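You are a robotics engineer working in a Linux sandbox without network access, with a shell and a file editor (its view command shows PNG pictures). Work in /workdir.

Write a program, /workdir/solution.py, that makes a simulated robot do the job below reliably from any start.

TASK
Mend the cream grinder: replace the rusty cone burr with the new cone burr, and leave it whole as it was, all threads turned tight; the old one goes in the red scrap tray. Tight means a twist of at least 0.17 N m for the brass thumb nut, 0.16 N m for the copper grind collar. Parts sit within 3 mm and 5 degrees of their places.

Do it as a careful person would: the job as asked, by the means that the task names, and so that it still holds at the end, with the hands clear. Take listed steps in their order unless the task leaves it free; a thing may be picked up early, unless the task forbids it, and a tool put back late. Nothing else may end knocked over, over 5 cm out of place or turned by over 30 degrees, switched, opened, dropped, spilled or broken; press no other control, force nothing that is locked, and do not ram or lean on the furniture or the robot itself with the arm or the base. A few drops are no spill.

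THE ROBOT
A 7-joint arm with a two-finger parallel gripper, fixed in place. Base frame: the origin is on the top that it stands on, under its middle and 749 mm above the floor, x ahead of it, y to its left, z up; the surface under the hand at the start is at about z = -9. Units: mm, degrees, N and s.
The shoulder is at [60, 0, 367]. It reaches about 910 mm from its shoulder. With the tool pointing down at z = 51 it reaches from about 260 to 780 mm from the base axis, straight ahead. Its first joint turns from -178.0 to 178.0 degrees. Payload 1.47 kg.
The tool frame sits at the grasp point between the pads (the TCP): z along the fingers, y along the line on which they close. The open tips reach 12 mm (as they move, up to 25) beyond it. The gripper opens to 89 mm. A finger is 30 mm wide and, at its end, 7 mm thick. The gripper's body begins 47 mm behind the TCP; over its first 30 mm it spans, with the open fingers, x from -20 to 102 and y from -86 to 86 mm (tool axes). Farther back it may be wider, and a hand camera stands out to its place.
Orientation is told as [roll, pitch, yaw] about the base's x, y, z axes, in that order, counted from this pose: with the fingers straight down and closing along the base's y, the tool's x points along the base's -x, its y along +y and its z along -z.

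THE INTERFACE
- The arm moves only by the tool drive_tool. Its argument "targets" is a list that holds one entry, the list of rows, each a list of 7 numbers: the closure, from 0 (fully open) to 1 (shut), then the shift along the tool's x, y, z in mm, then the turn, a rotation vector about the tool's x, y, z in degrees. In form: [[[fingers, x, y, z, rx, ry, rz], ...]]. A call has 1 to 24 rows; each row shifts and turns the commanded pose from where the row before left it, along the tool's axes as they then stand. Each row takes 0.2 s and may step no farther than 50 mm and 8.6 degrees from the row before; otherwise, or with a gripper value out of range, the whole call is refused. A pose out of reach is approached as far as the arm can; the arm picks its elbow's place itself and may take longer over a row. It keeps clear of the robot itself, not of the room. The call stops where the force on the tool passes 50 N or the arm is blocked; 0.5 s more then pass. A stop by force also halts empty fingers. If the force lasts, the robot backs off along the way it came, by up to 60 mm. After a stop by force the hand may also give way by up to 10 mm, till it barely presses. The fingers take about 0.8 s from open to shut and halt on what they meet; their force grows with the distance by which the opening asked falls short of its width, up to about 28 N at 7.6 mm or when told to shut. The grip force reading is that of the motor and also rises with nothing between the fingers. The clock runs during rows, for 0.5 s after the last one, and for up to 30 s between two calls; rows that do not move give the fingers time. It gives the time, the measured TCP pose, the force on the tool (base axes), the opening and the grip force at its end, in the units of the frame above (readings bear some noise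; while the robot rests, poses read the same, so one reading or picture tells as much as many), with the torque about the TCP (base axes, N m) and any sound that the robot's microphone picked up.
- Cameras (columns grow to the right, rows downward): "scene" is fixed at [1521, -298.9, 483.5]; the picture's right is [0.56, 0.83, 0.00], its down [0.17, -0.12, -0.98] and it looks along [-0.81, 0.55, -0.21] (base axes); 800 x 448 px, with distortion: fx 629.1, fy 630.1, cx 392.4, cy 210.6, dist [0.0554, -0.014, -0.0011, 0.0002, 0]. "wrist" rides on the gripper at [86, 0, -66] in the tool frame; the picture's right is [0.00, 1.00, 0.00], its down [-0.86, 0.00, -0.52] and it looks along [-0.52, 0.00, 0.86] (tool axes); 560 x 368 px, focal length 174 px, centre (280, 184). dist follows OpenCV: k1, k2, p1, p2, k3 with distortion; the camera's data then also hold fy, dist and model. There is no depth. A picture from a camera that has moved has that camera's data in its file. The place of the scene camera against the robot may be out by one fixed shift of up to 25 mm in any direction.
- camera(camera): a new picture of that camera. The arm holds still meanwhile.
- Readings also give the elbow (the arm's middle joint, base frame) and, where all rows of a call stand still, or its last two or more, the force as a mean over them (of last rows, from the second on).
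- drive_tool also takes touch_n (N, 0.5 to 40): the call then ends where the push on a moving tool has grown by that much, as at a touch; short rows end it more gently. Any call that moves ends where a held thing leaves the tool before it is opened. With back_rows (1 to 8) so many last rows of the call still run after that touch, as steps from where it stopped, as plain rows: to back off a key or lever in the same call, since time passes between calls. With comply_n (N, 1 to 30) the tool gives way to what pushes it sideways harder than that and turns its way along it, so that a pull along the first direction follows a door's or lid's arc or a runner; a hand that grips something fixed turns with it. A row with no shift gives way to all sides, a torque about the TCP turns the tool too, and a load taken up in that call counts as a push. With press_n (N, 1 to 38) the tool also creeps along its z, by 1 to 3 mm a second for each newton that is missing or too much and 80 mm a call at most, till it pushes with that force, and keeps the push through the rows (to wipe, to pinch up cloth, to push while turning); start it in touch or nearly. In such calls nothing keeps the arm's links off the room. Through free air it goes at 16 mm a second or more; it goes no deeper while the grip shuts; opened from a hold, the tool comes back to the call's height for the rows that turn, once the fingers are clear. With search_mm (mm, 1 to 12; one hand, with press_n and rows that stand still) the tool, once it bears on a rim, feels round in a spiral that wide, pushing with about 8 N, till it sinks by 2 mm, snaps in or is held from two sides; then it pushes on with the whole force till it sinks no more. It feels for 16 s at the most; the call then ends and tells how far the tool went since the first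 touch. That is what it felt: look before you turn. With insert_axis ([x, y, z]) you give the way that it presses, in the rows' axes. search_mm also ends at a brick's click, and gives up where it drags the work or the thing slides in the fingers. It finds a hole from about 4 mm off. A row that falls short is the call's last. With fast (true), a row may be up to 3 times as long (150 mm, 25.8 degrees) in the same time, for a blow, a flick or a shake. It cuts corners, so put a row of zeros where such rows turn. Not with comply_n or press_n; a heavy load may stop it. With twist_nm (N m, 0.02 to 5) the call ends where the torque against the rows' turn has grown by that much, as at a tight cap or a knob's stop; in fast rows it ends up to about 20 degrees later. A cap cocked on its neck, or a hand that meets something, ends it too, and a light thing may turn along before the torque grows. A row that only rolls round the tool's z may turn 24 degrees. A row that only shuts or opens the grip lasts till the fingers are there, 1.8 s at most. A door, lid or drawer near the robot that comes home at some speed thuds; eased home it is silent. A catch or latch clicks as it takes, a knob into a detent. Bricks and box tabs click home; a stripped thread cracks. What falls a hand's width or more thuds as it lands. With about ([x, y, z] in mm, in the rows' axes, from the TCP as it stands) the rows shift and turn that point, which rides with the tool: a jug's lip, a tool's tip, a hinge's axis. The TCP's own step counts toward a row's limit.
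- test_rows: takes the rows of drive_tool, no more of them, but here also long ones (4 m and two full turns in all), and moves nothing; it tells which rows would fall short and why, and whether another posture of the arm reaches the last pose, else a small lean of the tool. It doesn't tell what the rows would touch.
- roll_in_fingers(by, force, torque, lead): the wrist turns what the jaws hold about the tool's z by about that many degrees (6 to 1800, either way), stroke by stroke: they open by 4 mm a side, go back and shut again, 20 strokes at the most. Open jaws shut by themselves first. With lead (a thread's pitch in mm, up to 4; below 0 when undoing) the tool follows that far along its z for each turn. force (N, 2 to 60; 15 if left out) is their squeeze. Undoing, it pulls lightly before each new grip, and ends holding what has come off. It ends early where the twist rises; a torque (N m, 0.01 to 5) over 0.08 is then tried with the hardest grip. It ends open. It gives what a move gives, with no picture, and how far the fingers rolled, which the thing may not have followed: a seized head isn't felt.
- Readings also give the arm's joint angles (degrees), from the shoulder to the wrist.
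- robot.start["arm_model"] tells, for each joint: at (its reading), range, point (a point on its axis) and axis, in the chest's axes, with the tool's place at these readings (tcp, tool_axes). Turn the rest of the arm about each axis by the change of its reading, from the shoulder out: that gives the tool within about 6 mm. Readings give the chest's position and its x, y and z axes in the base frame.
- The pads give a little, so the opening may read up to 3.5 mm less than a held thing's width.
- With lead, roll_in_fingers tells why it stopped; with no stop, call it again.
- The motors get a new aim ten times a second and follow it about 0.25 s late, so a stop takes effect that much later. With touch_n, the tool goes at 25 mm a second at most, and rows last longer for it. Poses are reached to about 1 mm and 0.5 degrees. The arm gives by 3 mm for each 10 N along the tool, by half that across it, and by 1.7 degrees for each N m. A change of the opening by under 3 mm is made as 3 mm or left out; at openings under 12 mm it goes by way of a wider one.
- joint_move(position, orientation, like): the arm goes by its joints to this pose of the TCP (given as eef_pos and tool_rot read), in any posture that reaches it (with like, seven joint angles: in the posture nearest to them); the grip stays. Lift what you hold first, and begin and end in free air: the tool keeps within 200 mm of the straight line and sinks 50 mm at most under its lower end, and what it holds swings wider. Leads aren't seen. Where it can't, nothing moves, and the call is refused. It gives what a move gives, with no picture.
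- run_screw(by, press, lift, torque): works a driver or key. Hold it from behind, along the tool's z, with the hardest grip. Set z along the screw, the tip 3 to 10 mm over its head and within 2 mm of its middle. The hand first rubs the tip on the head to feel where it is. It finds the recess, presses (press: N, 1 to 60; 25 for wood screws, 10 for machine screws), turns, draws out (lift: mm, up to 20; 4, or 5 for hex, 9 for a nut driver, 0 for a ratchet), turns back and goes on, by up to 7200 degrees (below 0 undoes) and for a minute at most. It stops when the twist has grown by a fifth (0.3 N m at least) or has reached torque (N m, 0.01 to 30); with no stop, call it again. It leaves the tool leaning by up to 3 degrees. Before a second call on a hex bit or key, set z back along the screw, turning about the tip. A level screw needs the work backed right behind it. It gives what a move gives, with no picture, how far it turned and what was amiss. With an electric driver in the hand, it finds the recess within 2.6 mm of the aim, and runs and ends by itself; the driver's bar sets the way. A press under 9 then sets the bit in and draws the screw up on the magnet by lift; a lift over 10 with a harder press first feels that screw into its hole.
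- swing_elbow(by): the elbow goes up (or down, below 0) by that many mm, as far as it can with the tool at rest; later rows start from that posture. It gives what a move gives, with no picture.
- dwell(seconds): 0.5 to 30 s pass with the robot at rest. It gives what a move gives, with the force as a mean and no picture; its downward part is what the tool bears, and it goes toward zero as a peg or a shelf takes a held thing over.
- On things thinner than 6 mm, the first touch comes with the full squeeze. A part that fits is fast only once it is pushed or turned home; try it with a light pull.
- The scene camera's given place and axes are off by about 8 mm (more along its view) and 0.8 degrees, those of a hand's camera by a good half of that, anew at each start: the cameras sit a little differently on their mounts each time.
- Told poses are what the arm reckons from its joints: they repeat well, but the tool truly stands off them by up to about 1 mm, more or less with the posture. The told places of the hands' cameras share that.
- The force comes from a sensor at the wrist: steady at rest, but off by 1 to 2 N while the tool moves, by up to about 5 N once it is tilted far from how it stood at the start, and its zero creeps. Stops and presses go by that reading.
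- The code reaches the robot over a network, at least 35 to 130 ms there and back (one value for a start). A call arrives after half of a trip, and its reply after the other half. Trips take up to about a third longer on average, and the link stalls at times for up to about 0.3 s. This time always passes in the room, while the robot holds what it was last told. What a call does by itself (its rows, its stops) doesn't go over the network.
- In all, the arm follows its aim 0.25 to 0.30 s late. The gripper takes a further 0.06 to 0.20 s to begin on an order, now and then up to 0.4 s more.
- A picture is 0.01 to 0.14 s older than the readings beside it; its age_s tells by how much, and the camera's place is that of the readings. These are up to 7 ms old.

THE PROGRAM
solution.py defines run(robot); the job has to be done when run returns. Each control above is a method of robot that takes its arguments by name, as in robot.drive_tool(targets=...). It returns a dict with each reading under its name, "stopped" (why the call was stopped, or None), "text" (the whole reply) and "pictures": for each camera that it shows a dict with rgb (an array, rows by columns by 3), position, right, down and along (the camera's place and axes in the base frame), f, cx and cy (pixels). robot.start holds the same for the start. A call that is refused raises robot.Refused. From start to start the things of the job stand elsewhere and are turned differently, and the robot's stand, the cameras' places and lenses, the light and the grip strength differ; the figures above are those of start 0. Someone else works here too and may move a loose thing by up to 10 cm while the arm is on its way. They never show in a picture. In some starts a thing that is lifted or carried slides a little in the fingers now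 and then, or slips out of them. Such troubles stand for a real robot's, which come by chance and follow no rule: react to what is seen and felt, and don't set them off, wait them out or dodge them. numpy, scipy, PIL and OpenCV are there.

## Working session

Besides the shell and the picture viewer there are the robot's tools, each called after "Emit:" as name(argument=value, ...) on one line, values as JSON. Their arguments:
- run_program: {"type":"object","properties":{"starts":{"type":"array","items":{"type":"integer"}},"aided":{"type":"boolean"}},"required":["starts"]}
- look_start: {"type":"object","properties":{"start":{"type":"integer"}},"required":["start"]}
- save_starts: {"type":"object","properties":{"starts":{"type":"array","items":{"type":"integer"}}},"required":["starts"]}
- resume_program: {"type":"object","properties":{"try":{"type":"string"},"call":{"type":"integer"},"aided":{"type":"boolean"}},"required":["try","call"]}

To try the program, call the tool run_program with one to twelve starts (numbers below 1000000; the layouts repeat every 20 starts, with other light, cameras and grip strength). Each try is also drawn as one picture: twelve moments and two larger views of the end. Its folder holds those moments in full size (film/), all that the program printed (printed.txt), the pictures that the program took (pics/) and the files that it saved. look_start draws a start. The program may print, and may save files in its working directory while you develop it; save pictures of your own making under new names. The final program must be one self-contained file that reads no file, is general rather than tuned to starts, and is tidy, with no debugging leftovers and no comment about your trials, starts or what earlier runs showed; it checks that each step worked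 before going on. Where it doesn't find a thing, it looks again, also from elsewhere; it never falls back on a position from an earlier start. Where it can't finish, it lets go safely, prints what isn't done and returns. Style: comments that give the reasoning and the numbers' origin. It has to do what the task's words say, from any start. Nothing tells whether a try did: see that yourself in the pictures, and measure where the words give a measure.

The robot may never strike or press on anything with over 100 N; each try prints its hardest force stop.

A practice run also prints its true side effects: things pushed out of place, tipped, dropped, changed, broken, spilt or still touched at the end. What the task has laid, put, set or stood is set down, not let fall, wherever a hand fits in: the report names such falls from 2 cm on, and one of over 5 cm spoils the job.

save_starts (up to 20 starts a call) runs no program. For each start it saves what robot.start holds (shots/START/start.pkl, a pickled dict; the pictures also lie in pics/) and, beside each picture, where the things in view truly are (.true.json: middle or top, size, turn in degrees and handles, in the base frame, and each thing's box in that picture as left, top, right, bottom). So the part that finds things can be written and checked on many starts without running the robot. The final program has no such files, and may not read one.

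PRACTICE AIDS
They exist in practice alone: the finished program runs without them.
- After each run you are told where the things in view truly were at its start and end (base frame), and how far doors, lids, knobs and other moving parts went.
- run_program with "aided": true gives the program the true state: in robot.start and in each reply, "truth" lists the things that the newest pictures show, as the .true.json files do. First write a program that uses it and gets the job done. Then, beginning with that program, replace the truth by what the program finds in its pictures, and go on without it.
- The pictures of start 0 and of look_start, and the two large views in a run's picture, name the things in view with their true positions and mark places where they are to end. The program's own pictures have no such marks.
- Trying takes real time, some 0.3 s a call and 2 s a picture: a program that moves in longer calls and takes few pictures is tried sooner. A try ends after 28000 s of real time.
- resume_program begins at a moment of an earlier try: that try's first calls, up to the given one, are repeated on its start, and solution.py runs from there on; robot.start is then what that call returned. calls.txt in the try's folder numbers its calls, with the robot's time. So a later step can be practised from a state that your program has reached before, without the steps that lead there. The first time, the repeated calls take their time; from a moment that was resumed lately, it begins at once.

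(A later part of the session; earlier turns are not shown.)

```bash
cd /workdir/dev; cat src/20_vision.py
```

```text
# ---------------------------------------------------------------- pictures and round shapes

def sample(image, pixels, method=cv2.INTER_LINEAR):
    """The image's values at any array of (column, row) places; zero outside it."""
    flat = pixels.reshape(-1, 2).astype(np.float32)
    padded = np.resize(flat, (len(flat) // 1024 + 1, 1024, 2))
    values = cv2.remap(image, padded, None, method).reshape(-1, *image.shape[2:])
    return values[:len(flat)].reshape(pixels.shape[:-1] + image.shape[2:])


class View:
    """A picture together with the place of its camera."""

    def __init__(self, picture, mount=np.zeros(6), arm=None):
        self.picture = picture
        self.rgb = np.asarray(picture["rgb"], np.float32)
        self.remount(mount)
        self.open = np.zeros(self.rgb.shape[:2], np.float32)  # 1 where the hand hides nothing
        self.open[2:-2, 2:-2] = 1
        if arm is not None:
            self.mask_hand(arm)
        smooth = cv2.GaussianBlur(self.rgb, (0, 0), 0.6)
        self.dx = cv2.Scharr(smooth, cv2.CV_32F, 1, 0) / 32
        self.dy = cv2.Scharr(smooth, cv2.CV_32F, 0, 1) / 32
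        xx, yy, xy = (self.dx ** 2).sum(-1), (self.dy ** 2).sum(-1), (self.dx * self.dy).sum(-1)
        # Most of a picture is plain, so a low quantile of the slopes is its grain.
        self.grain = float(np.sqrt(np.quantile(xx + yy, 0.3))) + 0.4
        # Edge directions as doubled angles, of length 1 wherever the edge is clear.
        # Contrast is left out on purpose: on shiny parts it changes with every view.
        # Only the crest of a slope counts, which leaves out soft shadows.
        slope = np.sqrt(xx + yy)
        crest = np.clip((slope / (cv2.GaussianBlur(slope, (0, 0), 2) + 0.01) - 0.95) / 0.35, 0, 1)
        self.directions = np.dstack([xx - yy, 2 * xy]) * (crest / (xx + yy + (3 * self.grain) ** 2))[..., None]

    def remount(self, mount):
        """Correct the told place by a shift and a turn in the camera's own axes."""
        told = np.column_stack([self.picture[key] for key in ("right", "down", "along")])
        self.eye = np.asarray(self.picture["position"], float) + told @ mount[:3]
        self.axes = told @ rot(mount[3:])

    def squashed(self, centre, direction, ratio):
        """The same picture, with a camera that shows round things squeezed to this ratio."""
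        squeeze = np.eye(3) + (ratio - 1) * np.outer(direction, direction)
        view = copy.copy(self)
        view.eye, view.axes = centre + np.linalg.solve(squeeze, self.eye - centre), squeeze @ self.axes
        return view

    def mask(self, points):
        """Leave out of account what lies behind the hull of these points."""
        points = points[(points - self.eye) @ self.axes[:, 2] > 10]
        if len(points):
            cv2.fillConvexPoly(self.open, cv2.convexHull(np.rint(self.project(points)).astype(np.int32)), 0)

    def drop_long_edges(self, length, near):
        """Forget straight edges longer than `length` mm (at the point `near`): no small part has them."""
        least = length * self.picture["f"] / np.linalg.norm(near - self.eye)
        lines = cv2.createLineSegmentDetector().detect(self.rgb[..., 0].astype(np.uint8))[0]
        for start, end in np.rint(() if lines is None else lines).astype(int).reshape(-1, 2, 2):
            if np.linalg.norm(end - start) > least:
                cv2.line(self.directions, start.tolist(), end.tolist(), (0, 0), 3)

    def mask_hand(self, arm):
        tip, half = tip_reach(arm.opening), arm.opening / 2
        for side in (-1, 1):
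            for front, back, inner, outer in ((0, 14, 0, 8), (11, 46, 0, 16), (44, 72, -1, 45)):
                box = lattice([-16, 16], side * (half + np.array([inner, outer])), [tip - front + 1, tip - back])
                self.mask(arm.p + box @ arm.axes.T)
        self.open[-45:] = 0  # the gripper's body

    def project(self, points):
        cam = self.picture
        local = (points - self.eye) @ self.axes
        depth = np.maximum(local[..., 2], 1e-3)
        x, y = np.clip(local[..., 0] / depth, -9, 9), np.clip(local[..., 1] / depth, -9, 9)
        if "dist" in cam:
            k1, k2, p1, p2, k3 = cam["dist"]
            r = np.minimum(x * x + y * y, 1.0)  # the polynomial folds back far outside the picture
            gain = 1 + k1 * r + k2 * r ** 2 + k3 * r ** 3
            x, y = (x * gain + 2 * p1 * x * y + p2 * (r + 2 * x * x),
                    y * gain + 2 * p2 * x * y + p1 * (r + 2 * y * y))
        return np.stack([cam["cx"] + cam["f"] * x, cam["cy"] + cam.get("fy", cam["f"]) * y], -1) - 0.5

    def sees(self, points):
        return sample(self.open, self.project(points)) > 0.99

    def colours(self, points):
        return sample(self.rgb, self.project(points))

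    def busyness(self, radius, near):
        """For each pixel, how full of edges a patch of that radius (mm, at the point `near`) is."""
        size = 0.6 * radius * self.picture["f"] / np.linalg.norm(near - self.eye)
        return cv2.GaussianBlur(np.linalg.norm(self.directions, axis=-1), (0, 0), size)

    def edge_places(self, points, tangents):
        """Pixels of edge points, and the normals of their edges in the picture."""
        pixels = self.project(points)
        along = unit(self.project(points + 0.1 * tangents) - pixels)
        return pixels, along[..., ::-1] * [1, -1]

    def follows(self, points, tangents):
        """For each edge point, how well the picture's edges run along it (-1 to 1)."""
        pixels, normals = self.edge_places(points, tangents)
        found, nx, ny = sample(self.directions * self.open[..., None], pixels), normals[..., 0], normals[..., 1]
        return found[..., 0] * (nx * nx - ny * ny) + found[..., 1] * 2 * nx * ny

    def nearest_edges(self, pixels, normals, reach):
        """Where an edge of the right direction lies along each normal, and its weight."""
        steps = np.arange(-reach - 1, reach + 1.01, 0.25)
        places = pixels[:, None] + normals[:, None] * steps[:, None]
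        dx, dy = sample(self.dx, places, cv2.INTER_CUBIC), sample(self.dy, places, cv2.INTER_CUBIC)
        nx, ny = normals[:, 0, None, None], normals[:, 1, None, None]
        across = np.linalg.norm(dx * nx + dy * ny, axis=-1)
        clear = np.maximum(across - 1.5 * np.linalg.norm(dy * nx - dx * ny, axis=-1), 0)
        peaks = (across == ndimage.maximum_filter1d(across, 5)) & (abs(steps) <= reach)
        merit = peaks * np.sqrt(clear) * np.exp(-(steps / reach) ** 2)
        index = np.arange(len(pixels)), merit.argmax(1)
        crest = np.maximum(across - 0.7 * across[index][:, None], 1e-6)
        crest *= abs(steps - steps[index[1], None]) <= 1
        offsets = (crest * steps).sum(1) / crest.sum(1)
        strength = (peaks * clear)[index] ** 2
        return pixels + normals * offsets[:, None], strength / (strength + (3 * self.grain) ** 2)


@dataclass
class Pose:
    """Where a round part is: the middle of its foot and the direction of its axis."""
    foot: np.ndarray
    axis: np.ndarray

    @classmethod
    def upright(cls, foot):
        return cls(np.asarray(foot, float), UP)

    @property
    def tilt(self):
        return angle_between(self.axis, UP)

    def at(self, height):
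        return self.foot + height * self.axis

    def frame(self):
        side = unit(np.cross(EY if abs(self.axis[1]) < 0.9 else EX, self.axis))
        return np.column_stack([side, np.cross(self.axis, side), self.axis])

    def seen_from(self, p, axes):
        return Pose((self.foot - p) @ axes, self.axis @ axes)

    def carried_by(self, p, axes):
        return Pose(p + axes @ self.foot, axes @ self.axis)


class Shape:
    """A solid of revolution: closed profiles of (radius, height), and the rims that show as edges."""

    CELL = 0.25

    def __init__(self, profiles, rims, fluted=False):
        self.fluted = fluted
        self.profiles = [np.array(profile, float) for profile in profiles]
        self.rims = np.array(rims, float)
        self.corners = np.vstack(self.profiles)
        self.radius, self.height = self.corners.max(0)
        self.solid = np.zeros((int(self.height / self.CELL) + 5, int(self.radius / self.CELL) + 3), np.uint8)
        for profile in self.profiles:
            cv2.fillPoly(self.solid, [np.rint(profile / self.CELL + [0, 2]).astype(np.int32)], 1)
        self.solid = cv2.erode(self.solid, np.ones((3, 3), np.uint8))

    def contains(self, points):
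        """Which of these points, given in the shape's own frame, lie inside its body."""
        rows = np.rint(points[..., 2] / self.CELL + 2).astype(int).clip(0, self.solid.shape[0] - 1)
        columns = np.rint(np.hypot(points[..., 0], points[..., 1]) / self.CELL).astype(int)
        return self.solid[rows, columns.clip(0, self.solid.shape[1] - 1)] > 0

    def hides(self, points, eye):
        rays = points[:, None] + unit(eye - points)[:, None] * np.arange(0.7, 70, 0.9)[:, None]
        return self.contains(rays).any(1)

    def outline(self, pose, eye, spacing=1.2, around=(), flutes=False):
        """Points and tangents of the edges that show from `eye`, past the (shape, pose) pairs `around`."""
        frame = pose.frame()
        local_eye = (eye - pose.foot) @ frame
        points, tangents = [], []
        for radius, height in self.rims:
            angles = np.linspace(0, 360, max(int(2 * np.pi * radius / spacing), 16), endpoint=False)
            points.append(radius * compass(angles) + height * UP)
            tangents.append(compass(angles + 90))
        for profile in self.profiles:
            # Profiles run up their outer side, and only that has a silhouette.
            for (r0, h0), (r1, h1) in zip(profile, profile[1:]):
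                slope = (r1 - r0) / max(h1 - h0, 1e-6)
                cosine = (r0 + slope * (local_eye[2] - h0)) / max(np.hypot(*local_eye[:2]), 1e-6)
                if h1 - h0 < 3 or abs(cosine) > 0.9:
                    continue
                rises = np.arange(spacing / 2, h1 - h0, spacing)[:, None]
                # Flutes show as streaks anywhere between the two silhouettes.
                for side in np.linspace(-1, 1, 7 if flutes else 2):
                    out = compass(bearing(local_eye) + side * np.degrees(np.arccos(cosine)))
                    points.append((r0 + slope * rises) * out + (h0 + rises) * UP)
                    tangents.append(np.tile(unit(slope * out + UP), (len(rises), 1)))
        points, tangents = np.vstack(points), np.vstack(tangents)
        # Points crowd where an edge runs toward the eye, so they are thinned out there.
        lengths = np.linalg.norm(np.cross(tangents, unit(points - local_eye)), axis=1)
        kept = np.diff(np.floor(np.cumsum(lengths)), prepend=-1) > 0
        points, tangents = points[kept], tangents[kept]
        shown = ~self.hides(points, local_eye)
        points, tangents = pose.foot + points @ frame.T, tangents @ frame.T
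        for shape, place in around:
            shown &= ~shape.hides((points - place.foot) @ place.frame(), (eye - place.foot) @ place.frame())
        return points[shown], tangents[shown]

    def surface(self, pose):
        """Points on the rims of the whole profile, which span the part's hull."""
        rings = self.corners[:, :1, None] * compass(np.arange(0, 360, 20)) + self.corners[:, 1:, None] * UP
        return pose.foot + rings.reshape(-1, 3) @ pose.frame().T

    def agreement(self, pose, views, shifts=np.zeros((1, 3)), blur=0.0, around=()):
        """How well the pictures' edges follow the outline (0 to 1), for each shift of the pose."""
        total, count = np.zeros(len(shifts)), np.zeros(len(shifts))
        expected = 0
        for view in views:
            points, tangents = self.outline(pose, view.eye, 1.2 + 1.5 * blur, around, self.fluted)
            nx, ny = view.edge_places(points, tangents)[1].T
            field = cv2.GaussianBlur(view.directions, (0, 0), blur) if blur else view.directions
            field = np.dstack([field * view.open[..., None], view.open])
            found = sample(field, view.project(points + shifts[:, None]))
            total += found[..., 0] @ (nx * nx - ny * ny) + found[..., 1] @ (2 * nx * ny)
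            count += found[..., 2].sum(1)
            expected += len(points)
        # Streaks cover only some of a fluted surface, so less is asked of it.
        return (1.5 if self.fluted else 1) * total / np.maximum(count, 0.6 * expected + 1)

    def matches(self, pose, view, reach, around=()):
        """Outline points paired with the edges found near them: (points, normals, pixels, weights)."""
        points, tangents = self.outline(pose, view.eye, around=around)
        seen = view.sees(points)
        if not seen.any():
            return points[seen], np.zeros((0, 2)), np.zeros((0, 2)), np.zeros(0)
        pixels, normals = view.edge_places(points[seen], tangents[seen])
        return (points[seen], normals, *view.nearest_edges(pixels, normals, reach))

    def refine(self, pose, views, shifts, turns=(), around=(), reaches=(2.5, 2, 1.5, 1.25)):
        """Fit the pose to the edges. It may change by about the given shift and turn vectors."""
        shifts, turns = np.reshape(shifts, (-1, 3)), np.reshape(turns, (-1, 3))
        start, middle = pose, pose.at(self.height / 2)

        def motion(amounts):
            turn = rot(amounts[len(shifts):] @ turns)
            return middle + amounts[:len(shifts)] @ shifts - turn @ middle, turn

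        amounts = np.zeros(len(shifts) + len(turns))
        for reach in reaches:
            shift, turn = motion(amounts)
            pairs = [self.matches(start.carried_by(shift, turn), view, reach, around) for view in views]
            pairs = [((points - shift) @ turn, *rest) for points, *rest in pairs]

            def errors(trial):
                shift, turn = motion(trial)
                return np.concatenate([trial] + [edge_errors(view, points @ turn.T + shift, *rest, reach)
                                                 for view, (points, *rest) in zip(views, pairs)])

            amounts = least_squares(errors, amounts, max_nfev=12).x
        return start.carried_by(*motion(amounts))


def edge_errors(view, points, normals, pixels, weights, reach):
    """Distances of points from their edges, flattened so that wrong pairs count little."""
    scale = reach / 3.5
    gaps = ((view.project(points) - pixels) * normals).sum(1) / scale
    return np.sign(gaps) * scale * np.sqrt(weights * np.log1p(gaps ** 2))


def calibrate(shape, pose, height_error, views):
    """How the hand camera sits on its mount, from views of one upright part from all sides.

    Each view on its own puts the part a little elsewhere; the right mount makes them agree.
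    """
    found = []
    for view in views:
        across = np.arange(-26, 26.1, 1.3)
        towards = [view.axes[:, 0], view.axes[:, 1], unit(pose.foot - view.eye)]
        shifts = lattice(across, across, np.arange(-20, 21, 4)) @ towards
        shift = shifts[shape.agreement(pose, [view], shifts, blur=1.0).argmax()]
        found.append(Pose.upright(pose.foot + shift))
    guess = np.r_[np.zeros(6), pose.foot]
    spread = np.array([4, 4, 6, 0.5, 0.5, 0.5, 99, 99, height_error])  # mount as the robot's notes give it
    best = guess
    for reaches in ((2.5, 1.5), (1.5,), (1.25,)):
        found = [shape.refine(each, [view], 2 * np.eye(3), reaches=reaches) for view, each in zip(views, found)]
        pairs = [shape.matches(each, view, 1.25) for view, each in zip(views, found)]

        def errors(trial):
            parts = [3 * (trial - guess) / spread]
            for view, each, (points, *rest) in zip(views, found, pairs):
                view.remount(trial[:6])
                parts.append(edge_errors(view, points - each.foot + trial[6:], *rest, 6))
            return np.concatenate(parts)

        best = least_squares(errors, best).x
        for view in views:
            view.remount(best[:6])
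        found = [Pose.upright(best[6:])] * len(views)
    return best[:6], found[0]
```

```bash
cd /workdir/dev; cat src/30_things.py
```

```text
# ---------------------------------------------------------------- the parts and the table

@dataclass
class Colour:
    """Ranges of hue, saturation and brightness, taken against the grey of the table.

    Dividing by the table's colour removes the camera's cast and the light's strength.
    """
    hue: tuple = (-180, 180)
    saturation: tuple = (0, 1)
    brightness: tuple = (0, 99)

    def fits(self, rgb, grey):
        hsv = cv2.cvtColor((rgb / grey).astype(np.float32).reshape(-1, 1, 3), cv2.COLOR_RGB2HSV)
        hsv[..., 0] = wrap(hsv[..., 0])
        low, high = np.transpose([self.hue, self.saturation, self.brightness])
        return ((hsv >= low) & (hsv <= high)).all(-1).reshape(rgb.shape[:-1]).astype(np.float32)


TABLE_GREY = Colour(saturation=(0, 0.16), brightness=(0.55, 1.4))  # from shadow to sheen
DARK = Colour(saturation=(0, 0.6), brightness=(0, 0.68))


@dataclass(eq=False)
class Part:
    name: str
    shape: Shape
    colour: Colour
    seat: float   # height of its foot over the table when it is in the grinder
    width: float  # where the fingers take it
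    tips: float   # height of the fingertips over its foot when they do
    steady: float = 30.0      # a tilt from which it safely drops back onto its foot
    lying: tuple = (90, 180)  # tilts at which it comes to rest if it falls over
    squash: float = 0.0       # how far it is squeezed, if it is too soft for the full grip
    pitch: float = 0.0        # of its thread, if it has one,
    thread: float = 0.0       # the length of that thread,
    tight: float = 0.0        # and the twist that the task asks for

    @cached_property
    def holds(self):
        """Ways for it to sit between the pads, as (cost, slant, pose in the tool's frame, width)."""
        shape, found = self.shape, []
        widest = shape.corners[shape.corners[:, 0] > shape.radius - 0.1, 1].mean()
        usual = (self.tips + shape.height) / 2 + 1
        for extra, height, width in ((0, usual, self.width), (40, widest, 2 * shape.radius)):
            tip = tip_reach(width)
            pad = lattice(np.linspace(-15, 15, 11), [width / 2 + 1.5], tip - np.arange(0, 40, 3))
            for slant in range(-180, 180, 5):
                axis = rot(EY * slant) @ -UP
                for off_middle, depth in ((0, 12), (0, 6), (5, 6), (-5, 6), (9.5, 5.5), (-9.5, 5.5)):
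                    pose = Pose([off_middle, 0, tip - depth] - height * axis, axis)
                    if not shape.contains((pad - pose.foot) @ pose.frame()).any():  # nothing wider is in the way
                        found.append((extra + abs(off_middle) - depth, slant, pose, width))
        return found


BURR_FORM = ([[(4.2, 0), (15, 0), (15, 3), (10, 19), (10, 30), (4.2, 30)]],
             [(15, 0), (10.2, 30), (4.3, 30), (4.2, 0)])
LID = Part("bellows lid",
           Shape([[(0, 0), (21, 0), (21, 6.6), (29, 6.6), (29, 13), (27.1, 16), (9, 16), (9, 27), (7.5, 29), (0, 29)]],
                 [(21, 0), (29, 6.6), (29, 13), (27.1, 16), (9, 27)]),
           Colour((20, 115), (0.07, 0.55), (0.8, 9)), seat=240, width=18, tips=18, steady=55, lying=(144,))
BELLOWS = Part("bellows",
               Shape([[(21.8, 0), (25.3, 0), (25.3, 8), (29, 8), (29, 42), (21.8, 42)]],
                     [(21.8, 0), (25.3, 0), (29, 8), (29, 42), (21.8, 42)]),
               DARK, seat=205, width=58, tips=21, squash=5)
HOPPER = Part("dosing hopper",
              Shape([[(14.5, 0), (18, 0), (18, 9), (21, 9), (29, 20), (29, 45), (25.6, 45), (25.6, 23), (14.5, 10)]],
                    [(14.5, 0), (18, 0), (28.7, 20), (29, 45), (25.6, 45), (25.6, 23), (14.5, 10)]),
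              Colour(saturation=(0, 0.4)), seat=168, width=58, tips=22, steady=20)
COLLAR = Part("copper grind collar",
              Shape([[(26, 0), (29.3, 0), (29.3, 33), (28.7, 34), (20.4, 34), (19, 32), (19, 23), (26, 23)]],
                    [(26, 0), (29.3, 0), (28.7, 34), (20.4, 34), (19.1, 31.7)]),
              Colour((5, 42), (0.42, 1)), seat=143, width=59, tips=12, steady=40, pitch=2, thread=6, tight=0.16)
RING = Part("ring burr",
            Shape([[(17, 0), (21.5, 0), (21.5, 22), (13.5, 22), (13.5, 14)]],
                  [(17, 0), (21.5, 0), (21.5, 22), (13.5, 22)]),
            DARK, seat=144, width=43, tips=11.5, steady=40)
NUT = Part("brass thumb nut",
           Shape([[(3.3, 0), (11.7, 0), (11.7, 12.4), (3.3, 12.9)]],
                 [(3.3, 0), (11.7, 0.3), (11.6, 12.4), (3.3, 12.9)]),
           Colour((30, 75), (0.25, 1)), seat=172, width=23.5, tips=2, steady=40, lying=(90,),
           pitch=1, thread=6.2, tight=0.17)
RUSTY = Part("rusty cone burr", Shape(*BURR_FORM), Colour((5, 42), (0.42, 1), (0, 1.1)),
             seat=142, width=20, tips=19, lying=(100, 180))
NEW = Part("new cone burr", Shape(*BURR_FORM, fluted=True), Colour(brightness=(0.45, 99)),
           seat=142, width=20, tips=19, lying=(100, 180))
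COVERING = (NUT, RING, COLLAR, HOPPER, BELLOWS, LID)  # what goes on after the cone burr, in order

# What stays on the grinder's top plate: the threaded neck, and the shaft on its hub.
NECK = Shape([[(16.8, 0), (26, 0), (26, 9.4), (25.6, 10), (23, 10), (23, 2), (16.8, 2)],
              [(0, 0), (4, 0), (4, 29), (3, 30), (3, 40), (0, 40)]],
             [(12.1, 0), (16.8, 2), (23, 10), (25.6, 10), (3, 39.6)])
PLATE_TOP, NECK_TOP = 142.0, 152.0  # of the grinder's body and of its neck, over the table
TAB_TOP = 7.0  # of the ring burr's tabs, over its foot
TRAY_SIZE, TRAY_RIM, TRAY_FLOOR = (140, 110), 25.0, 4.0
CARD_SIZE, CARD_TOP = (100, 80), 12.0
BASE_SIZE, BASE_AHEAD = (116, 162), 19.0  # the grinder's base, whose middle is ahead of the axis
RED = Colour((-15, 15), (0.55, 1), (0.5, 9))


def rectangle(size, height, middle=(0, 0)):
    """A level panel: its middle and its two half sides."""
    return np.array([(*middle, height), (size[0] / 2, 0, 0), (0, size[1] / 2, 0)], float)


# The leaflet is a sheet, 420 mm wide and 265 mm high, that leans back from its lower edge.
LEAFLET_PANEL = np.array([(0, 76, 136), (210, 0, 0), (0, 76, 129)], float)

# Colour, panel, first step of the search, and the least score that counts as found.
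PANELS = {"tray": (RED, rectangle(TRAY_SIZE, TRAY_RIM), 12, 0.55),
          "card": (Colour((24, 48), (0.35, 0.72), (0.8, 9)), rectangle(CARD_SIZE, CARD_TOP), 12, 0.55),
          "leaflet": (Colour(saturation=(0, 0.33), brightness=(1.25, 9)), LEAFLET_PANEL, 24, 0.4)}


def table_colour(views):
    """The table's grey: the bulk of the nearly colourless things under a high camera."""
    found = []
    for view in views:
        points = at_height(view.eye, 0) + lattice(np.arange(-360, 361, 12), np.arange(-360, 361, 12), [0])
        rgb = view.colours(points[view.sees(points)])
        found.append(rgb[(rgb.min(1) > 0.62 * rgb.max(1)) & (rgb.max(1) > 90) & (rgb[:, 0] > 0.97 * rgb[:, 1])])
    return np.median(np.vstack(found), 0)


def colour_share(part, pose, views, grey):
    """How much of what should be the part shows its colour."""
    rims = part.shape.surface(pose)
    points = rims + 0.25 * (pose.at(part.shape.height / 2) - rims)
    rgb = np.vstack([view.colours(points)[view.sees(points)] for view in views])
    return float(part.colour.fits(rgb, grey).mean()) if len(rgb) else 0.0


def promising(part, views, spots, near):
    """Those spots at which every view that shows them has enough edges for the part to be there."""
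    middles = spots + part.shape.height / 2 * UP
    seen = np.array([view.sees(middles) for view in views])
    busy = np.array([sample(view.busyness(part.shape.radius, near), view.project(middles)) for view in views])
    return spots[seen.any(0) & ((busy > 0.05) | ~seen).all(0)]


def search_part(part, views, grey, spots, tilts=(0,), around=()):
    """Poses in which the part may rest on one of `spots`, best first, as (score, pose)."""
    shape, guesses = part.shape, []
    radii, rises = shape.corners[:, 0], shape.corners[:, 1] - shape.height / 2
    tiles = np.unique(np.floor(spots / [50, 50, 25]), axis=0, return_inverse=True)[1].ravel()
    for tile in np.unique(tiles):  # within a tile the outline is much the same
        members = spots[tiles == tile]
        centre = members.mean(0)
        for tilt in np.radians(tilts):
            lift = (radii * np.sin(tilt) - rises * np.cos(tilt)).max()
            for yaw in np.linspace(0, 360, int(20 * np.sin(tilt)) + 1, endpoint=False):
                axis = np.sin(tilt) * compass(yaw) + np.cos(tilt) * UP
                pose = Pose(centre + lift * UP - shape.height / 2 * axis, axis)
                scores = shape.agreement(pose, views, members - centre, 1.0, around)
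                pose = Pose(pose.foot + members[scores.argmax()] - centre, axis)
                guesses.append((scores.max() * min(1, 0.3 + colour_share(part, pose, views, grey)), pose))
    chosen, found = [], []
    for _, pose in sorted(guesses, key=lambda guess: -guess[0]):
        if len(chosen) < 12 and sum(level_distance(pose.foot, other.foot) < 30 for other in chosen) < 4:
            chosen.append(pose)
    for pose in chosen:
        pose = shape.refine(pose, views, np.diag([3, 3, 1.5]), 5 * pose.frame().T[:2], around, (3, 2, 1.5))
        score = shape.agreement(pose, views, around=around)[0]
        found.append((score * min(1, 0.4 + colour_share(part, pose, views, grey)), pose))
    return sorted(found, key=lambda result: -result[0])


def place_panel(views, maps, panel, spots, margin, half_turn=False):
    """Where a rectangle is that `maps` mark inside its border but not outside: (score, origin, yaw)."""
    ticks = np.linspace(-0.85, 0.85, 6)
    border = np.vstack([lattice(ticks, [-1, 1]), lattice([-1, 1], ticks)])
    fields = [np.dstack([marks * view.open, view.open]) for view, marks in zip(views, maps)]

    def marked(origins, yaw, outset):
        points = panel[0] + border @ (panel[1:] + outset * unit(panel[1:]))
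        points = origins[:, None] + points @ rot(UP * yaw).T
        total = sum(sample(field, view.project(points)) for view, field in zip(views, fields)).sum(1)
        return total[:, 0] / np.maximum(total[:, 1], 0.7 * len(border))

    yaws, turn = np.arange(0, 180 if half_turn else 360, 10.0), 10.0
    for _ in range(4):
        scores = np.array([marked(spots, yaw, -margin) - marked(spots, yaw, margin) for yaw in yaws])
        rows, columns = np.nonzero(scores > scores.max() - 0.01)
        middle = len(rows) // 2
        score, origin, yaw = scores.max(), spots[columns[middle]], yaws[rows[middle]]
        steps = np.linspace(-1, 1, 7)
        if len(spots) > 1:
            spots = origin + margin * lattice(steps, steps, [0])
        yaws, turn, margin = yaw + turn * steps, turn / 2, max(margin / 2, 4)
    return score, origin, yaw


class Bench:
    """What is where: the table, the things on it, the grinder and its parts."""

    CELL = 6.0

    def __init__(self, views, axis):
        self.z = axis[2]  # of the table's top
        self.grey = table_colour(views)
        self.axis = axis  # where the grinder's axis meets the table
        self.yaw = self.grinder_yaw(views)
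        self.fitted = dict.fromkeys((RUSTY, *COVERING), 0.0)  # part: how far it stands over its seat
        self.loose = {}   # part: pose, for those that lie about
        self.lost = {}    # part: where it last was, for those that have to be looked for
        self.panels = {}  # name: (origin, yaw), for tray, card and leaflet
        ticks = np.arange(-700, 701, self.CELL)
        self.cells = (axis + lattice(ticks, ticks, [0])).reshape(len(ticks), len(ticks), 3)
        self.views = []
        self.take_in(views)

    def grinder_yaw(self, views):
        not_table = [1 - TABLE_GREY.fits(view.rgb, self.grey) for view in views]
        return place_panel(views, not_table, rectangle(BASE_SIZE, 8, (0, -BASE_AHEAD)), self.axis[None], 10)[2]

    def refine_yaw(self, view):
        """The straight edges of the top plate give the grinder's turn to half a degree."""
        yaws = self.yaw + np.arange(-25, 25, 0.25)
        outward = compass(yaws[:, None] + np.arange(0, 360, 90))[:, None, :, None]
        along = np.cross(UP, outward)
        edges = outward * np.arange(41, 52, 0.3)[:, None, None, None] + along * np.linspace(-40, 40, 27)[:, None]
        scores = view.follows(self.axis + PLATE_TOP * UP + edges, along).mean(-1).max(1).mean(1)
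        if scores.max() > 0.5:
            self.yaw = yaws[scores.argmax()]

    def find_panel(self, name, views):
        """Note where the tray, the card or the leaflet is. False if these views do not show it."""
        colour, panel, margin, least = PANELS[name]
        maps = [ndimage.grey_closing(colour.fits(view.rgb, self.grey), 7) for view in views]  # fills in print
        stride = int(margin / self.CELL)
        spots = self.cells[::stride, ::stride].reshape(-1, 3)
        spots = spots[sum(sample(marks, view.project(spots)) for view, marks in zip(views, maps)) > 0.5]
        if len(spots) < 2:
            return False
        score, origin, yaw = place_panel(views, maps, panel, spots, margin, name != "leaflet")
        if score > least:
            self.panels[name] = origin, yaw
        return score > least

    def take_in(self, views):
        """Map the bare table, and look for the panels that are still missing."""
        self.views += views
        bare = sum(view.sees(self.cells) * TABLE_GREY.fits(view.colours(self.cells), self.grey)
                   for view in self.views)
        patches = ndimage.label(ndimage.binary_opening(bare > 0))[0]
        self.bare = patches == np.bincount(patches[patches > 0]).argmax()
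        outline = cv2.convexHull(np.argwhere(self.bare)[:, ::-1].astype(np.int32))
        self.table_top = cv2.fillConvexPoly(np.zeros(self.bare.shape, np.uint8), outline, 1) > 0
        for name in PANELS:
            if name not in self.panels:
                self.find_panel(name, self.views)

    def leaflet_points(self):
        origin, yaw = self.panels["leaflet"]
        points = LEAFLET_PANEL[0] + lattice(*[np.linspace(-1, 1, 15)] * 2) @ LEAFLET_PANEL[1:]
        return origin + points @ rot(UP * yaw).T

    def lookup(self, grid, x, y):
        first = self.cells[0, 0]
        return sample(grid.astype(np.float32), np.stack([y - first[1], x - first[0]], -1) / self.CELL)

    def seat(self, part):
        return Pose.upright(self.axis + part.seat * UP)

    def comes_next(self, part):
        return len(self.fitted) == (COVERING.index(part) + 1 if part in COVERING else 0)

    def lose(self, part, near):
        self.forget(part)
        self.lost[part] = near

    def forget(self, part):
        for record in (self.fitted, self.loose, self.lost):
            record.pop(part, None)

    def note(self, part, pose):
        """Record where a part has been seen, which may be back on the grinder."""
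        self.forget(part)
        rise = part.shape.surface(pose)[:, 2].max() - self.seat(part).at(part.shape.height)[2]
        if level_distance(pose.foot, self.axis) < 3 and pose.tilt < 5 and -3 < rise < part.thread + 3:
            self.fitted[part] = float(np.clip(rise, 0, part.thread))
        else:
            self.loose[part] = pose

    def stack(self):
        """The neck and the parts that are now on it, as one shape standing on the top plate."""
        pieces = [(NECK, 0)] + [(part.shape, part.seat + rise - PLATE_TOP) for part, rise in self.fitted.items()]
        shape = Shape([profile + [0, rise] for piece, rise in pieces for profile in piece.profiles],
                      np.vstack([piece.rims + [0, rise] for piece, rise in pieces]))
        return shape, Pose.upright(self.axis + PLATE_TOP * UP)

    def stack_top(self):
        return self.z + PLATE_TOP + self.stack()[0].height

    def body_points(self):
        return self.axis + lattice([-45, 45], [-45, 45], [25, PLATE_TOP]) @ rot(UP * self.yaw).T

    def known_heights(self, without=None):
        """A height map of the things whose shape and place are known."""
        heights, z = HeightMap(self.z), self.z
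        heights.add_box((0, 40), 0, (280, 340), 105)  # the robot's own plate,
        heights.add_post(SHOULDER, 70, 430)           # its column
        heights.add_post((-100, 170), 45, 2000)       # and its mast
        heights.add_box(self.axis - BASE_AHEAD * compass(self.yaw + 90), self.yaw, BASE_SIZE, z + 14)
        heights.add_box(self.axis - 30 * compass(self.yaw + 90), self.yaw, (36, 90), z + 125)  # the spout
        heights.add_box(self.axis, self.yaw, (98, 98), z + PLATE_TOP)
        heights.add_post(self.axis, NECK.radius, z + NECK_TOP)
        heights.add_post(self.axis, 3, z + PLATE_TOP + NECK.height)
        for part, rise in self.fitted.items():
            radius = part.shape.radius if part is LID else part.width / 2
            heights.add_post(self.axis, radius, z + part.seat + rise + part.shape.height)
        if "tray" in self.panels:
            u, v = heights.local(*self.panels["tray"])
            outside = np.maximum(abs(u) - TRAY_SIZE[0] / 2, abs(v) - TRAY_SIZE[1] / 2)
            heights.add(outside < 3, z + np.where(outside > -10, TRAY_RIM, TRAY_FLOOR))
        if "card" in self.panels:
            heights.add_box(*self.panels["card"], CARD_SIZE, z + CARD_TOP)
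            heights.add_post(self.panels["card"][0], 5, z + 2 * CARD_TOP)  # its peg
        if "leaflet" in self.panels:
            u, v = heights.local(*self.panels["leaflet"])
            heights.add((abs(u) < 212) & (abs(v - 97) < 99), z + np.minimum(267, 10 + 1.7 * v))
        for part, pose in self.loose.items():
            if part is not without:
                points, middle = part.shape.surface(pose), pose.at(part.shape.height / 2)
                heights.add_post(middle, level_distance(points, middle).max(), points[:, 2].max())
        return heights

    def clutter(self, heights):
        """The cells of a height map where something unknown, such as cloth, covers the table."""
        known = ndimage.binary_dilation(heights.top > self.z + 1, iterations=4)
        covered = (self.lookup(self.bare, heights.x, heights.y) < 0.5) & ~known
        return cv2.morphologyEx(covered.astype(np.uint8), cv2.MORPH_OPEN, np.ones((15, 15), np.uint8)) > 0

    def heights(self, without=None):
        """A height map of all that the arm has to keep clear of, with safe guesses for the unknown."""
        heights = self.known_heights(without)
        clutter = ndimage.binary_dilation(self.clutter(heights), iterations=3)
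        if without in self.loose:  # round a part that lies there, the fingers feel their way
            clutter &= np.hypot(*heights.local(self.loose[without].foot, 0)) > without.shape.radius + 55
        heights.add(clutter, self.z + 70)
        table = ndimage.binary_dilation(self.table_top, iterations=8)
        heights.add(self.lookup(table, heights.x, heights.y) < 0.5, self.z + 200)  # there may be a counter
        if any(level_distance(near, self.axis) < 120 for near in self.lost.values()):
            heights.add_post(self.axis, 55, self.stack_top() + 55)  # a lost part may be perched there
        return heights

    def supports(self, near, radius):
        """Spots about a point on which a part may rest, and those from which it may lean on a step."""
        heights = self.known_heights()
        steps = np.arange(-radius, radius + 0.1, 3.0)
        spots = at_height(near, 0) + lattice(steps, steps, [0])
        spots = spots[self.lookup(self.table_top, *spots.T[:2]) > 0.5]
        highest, lowest, step = (heights.lookup(grid, spots)[:, None] for grid in (
            heights.widened(4), ndimage.minimum_filter(heights.top, 7), heights.widened(28)))
        on_cloth = spots[heights.lookup(self.clutter(heights), spots)]
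        leaning = (spots + lowest * UP)[(step - lowest > 4).ravel()]
        cushioned = [on_cloth + (self.z + depth) * UP for depth in (12, 24)]
        return np.vstack([spots + highest * UP, leaning, *cushioned]), leaning

    def free_spots(self, room, elbow_room, near, without=None):
        """Bare places in easy reach, `room` from anything and `elbow_room` from what is tall, nearest first."""
        heights = self.heights(without)
        tops = heights.lookup(heights.top, self.cells) - self.z
        good = ndimage.distance_transform_edt(self.bare & (tops < 1)) * self.CELL > room
        good &= ndimage.distance_transform_edt(tops < 80) * self.CELL > elbow_room
        good &= abs(level_distance(self.cells, SHOULDER) - 470) < 150
        spots, spaced = self.cells[good], []
        while len(spots):
            spaced.append(spots[level_distance(spots, near).argmin()])
            spots = spots[level_distance(spots, spaced[-1]) > 50]
        return spaced
```

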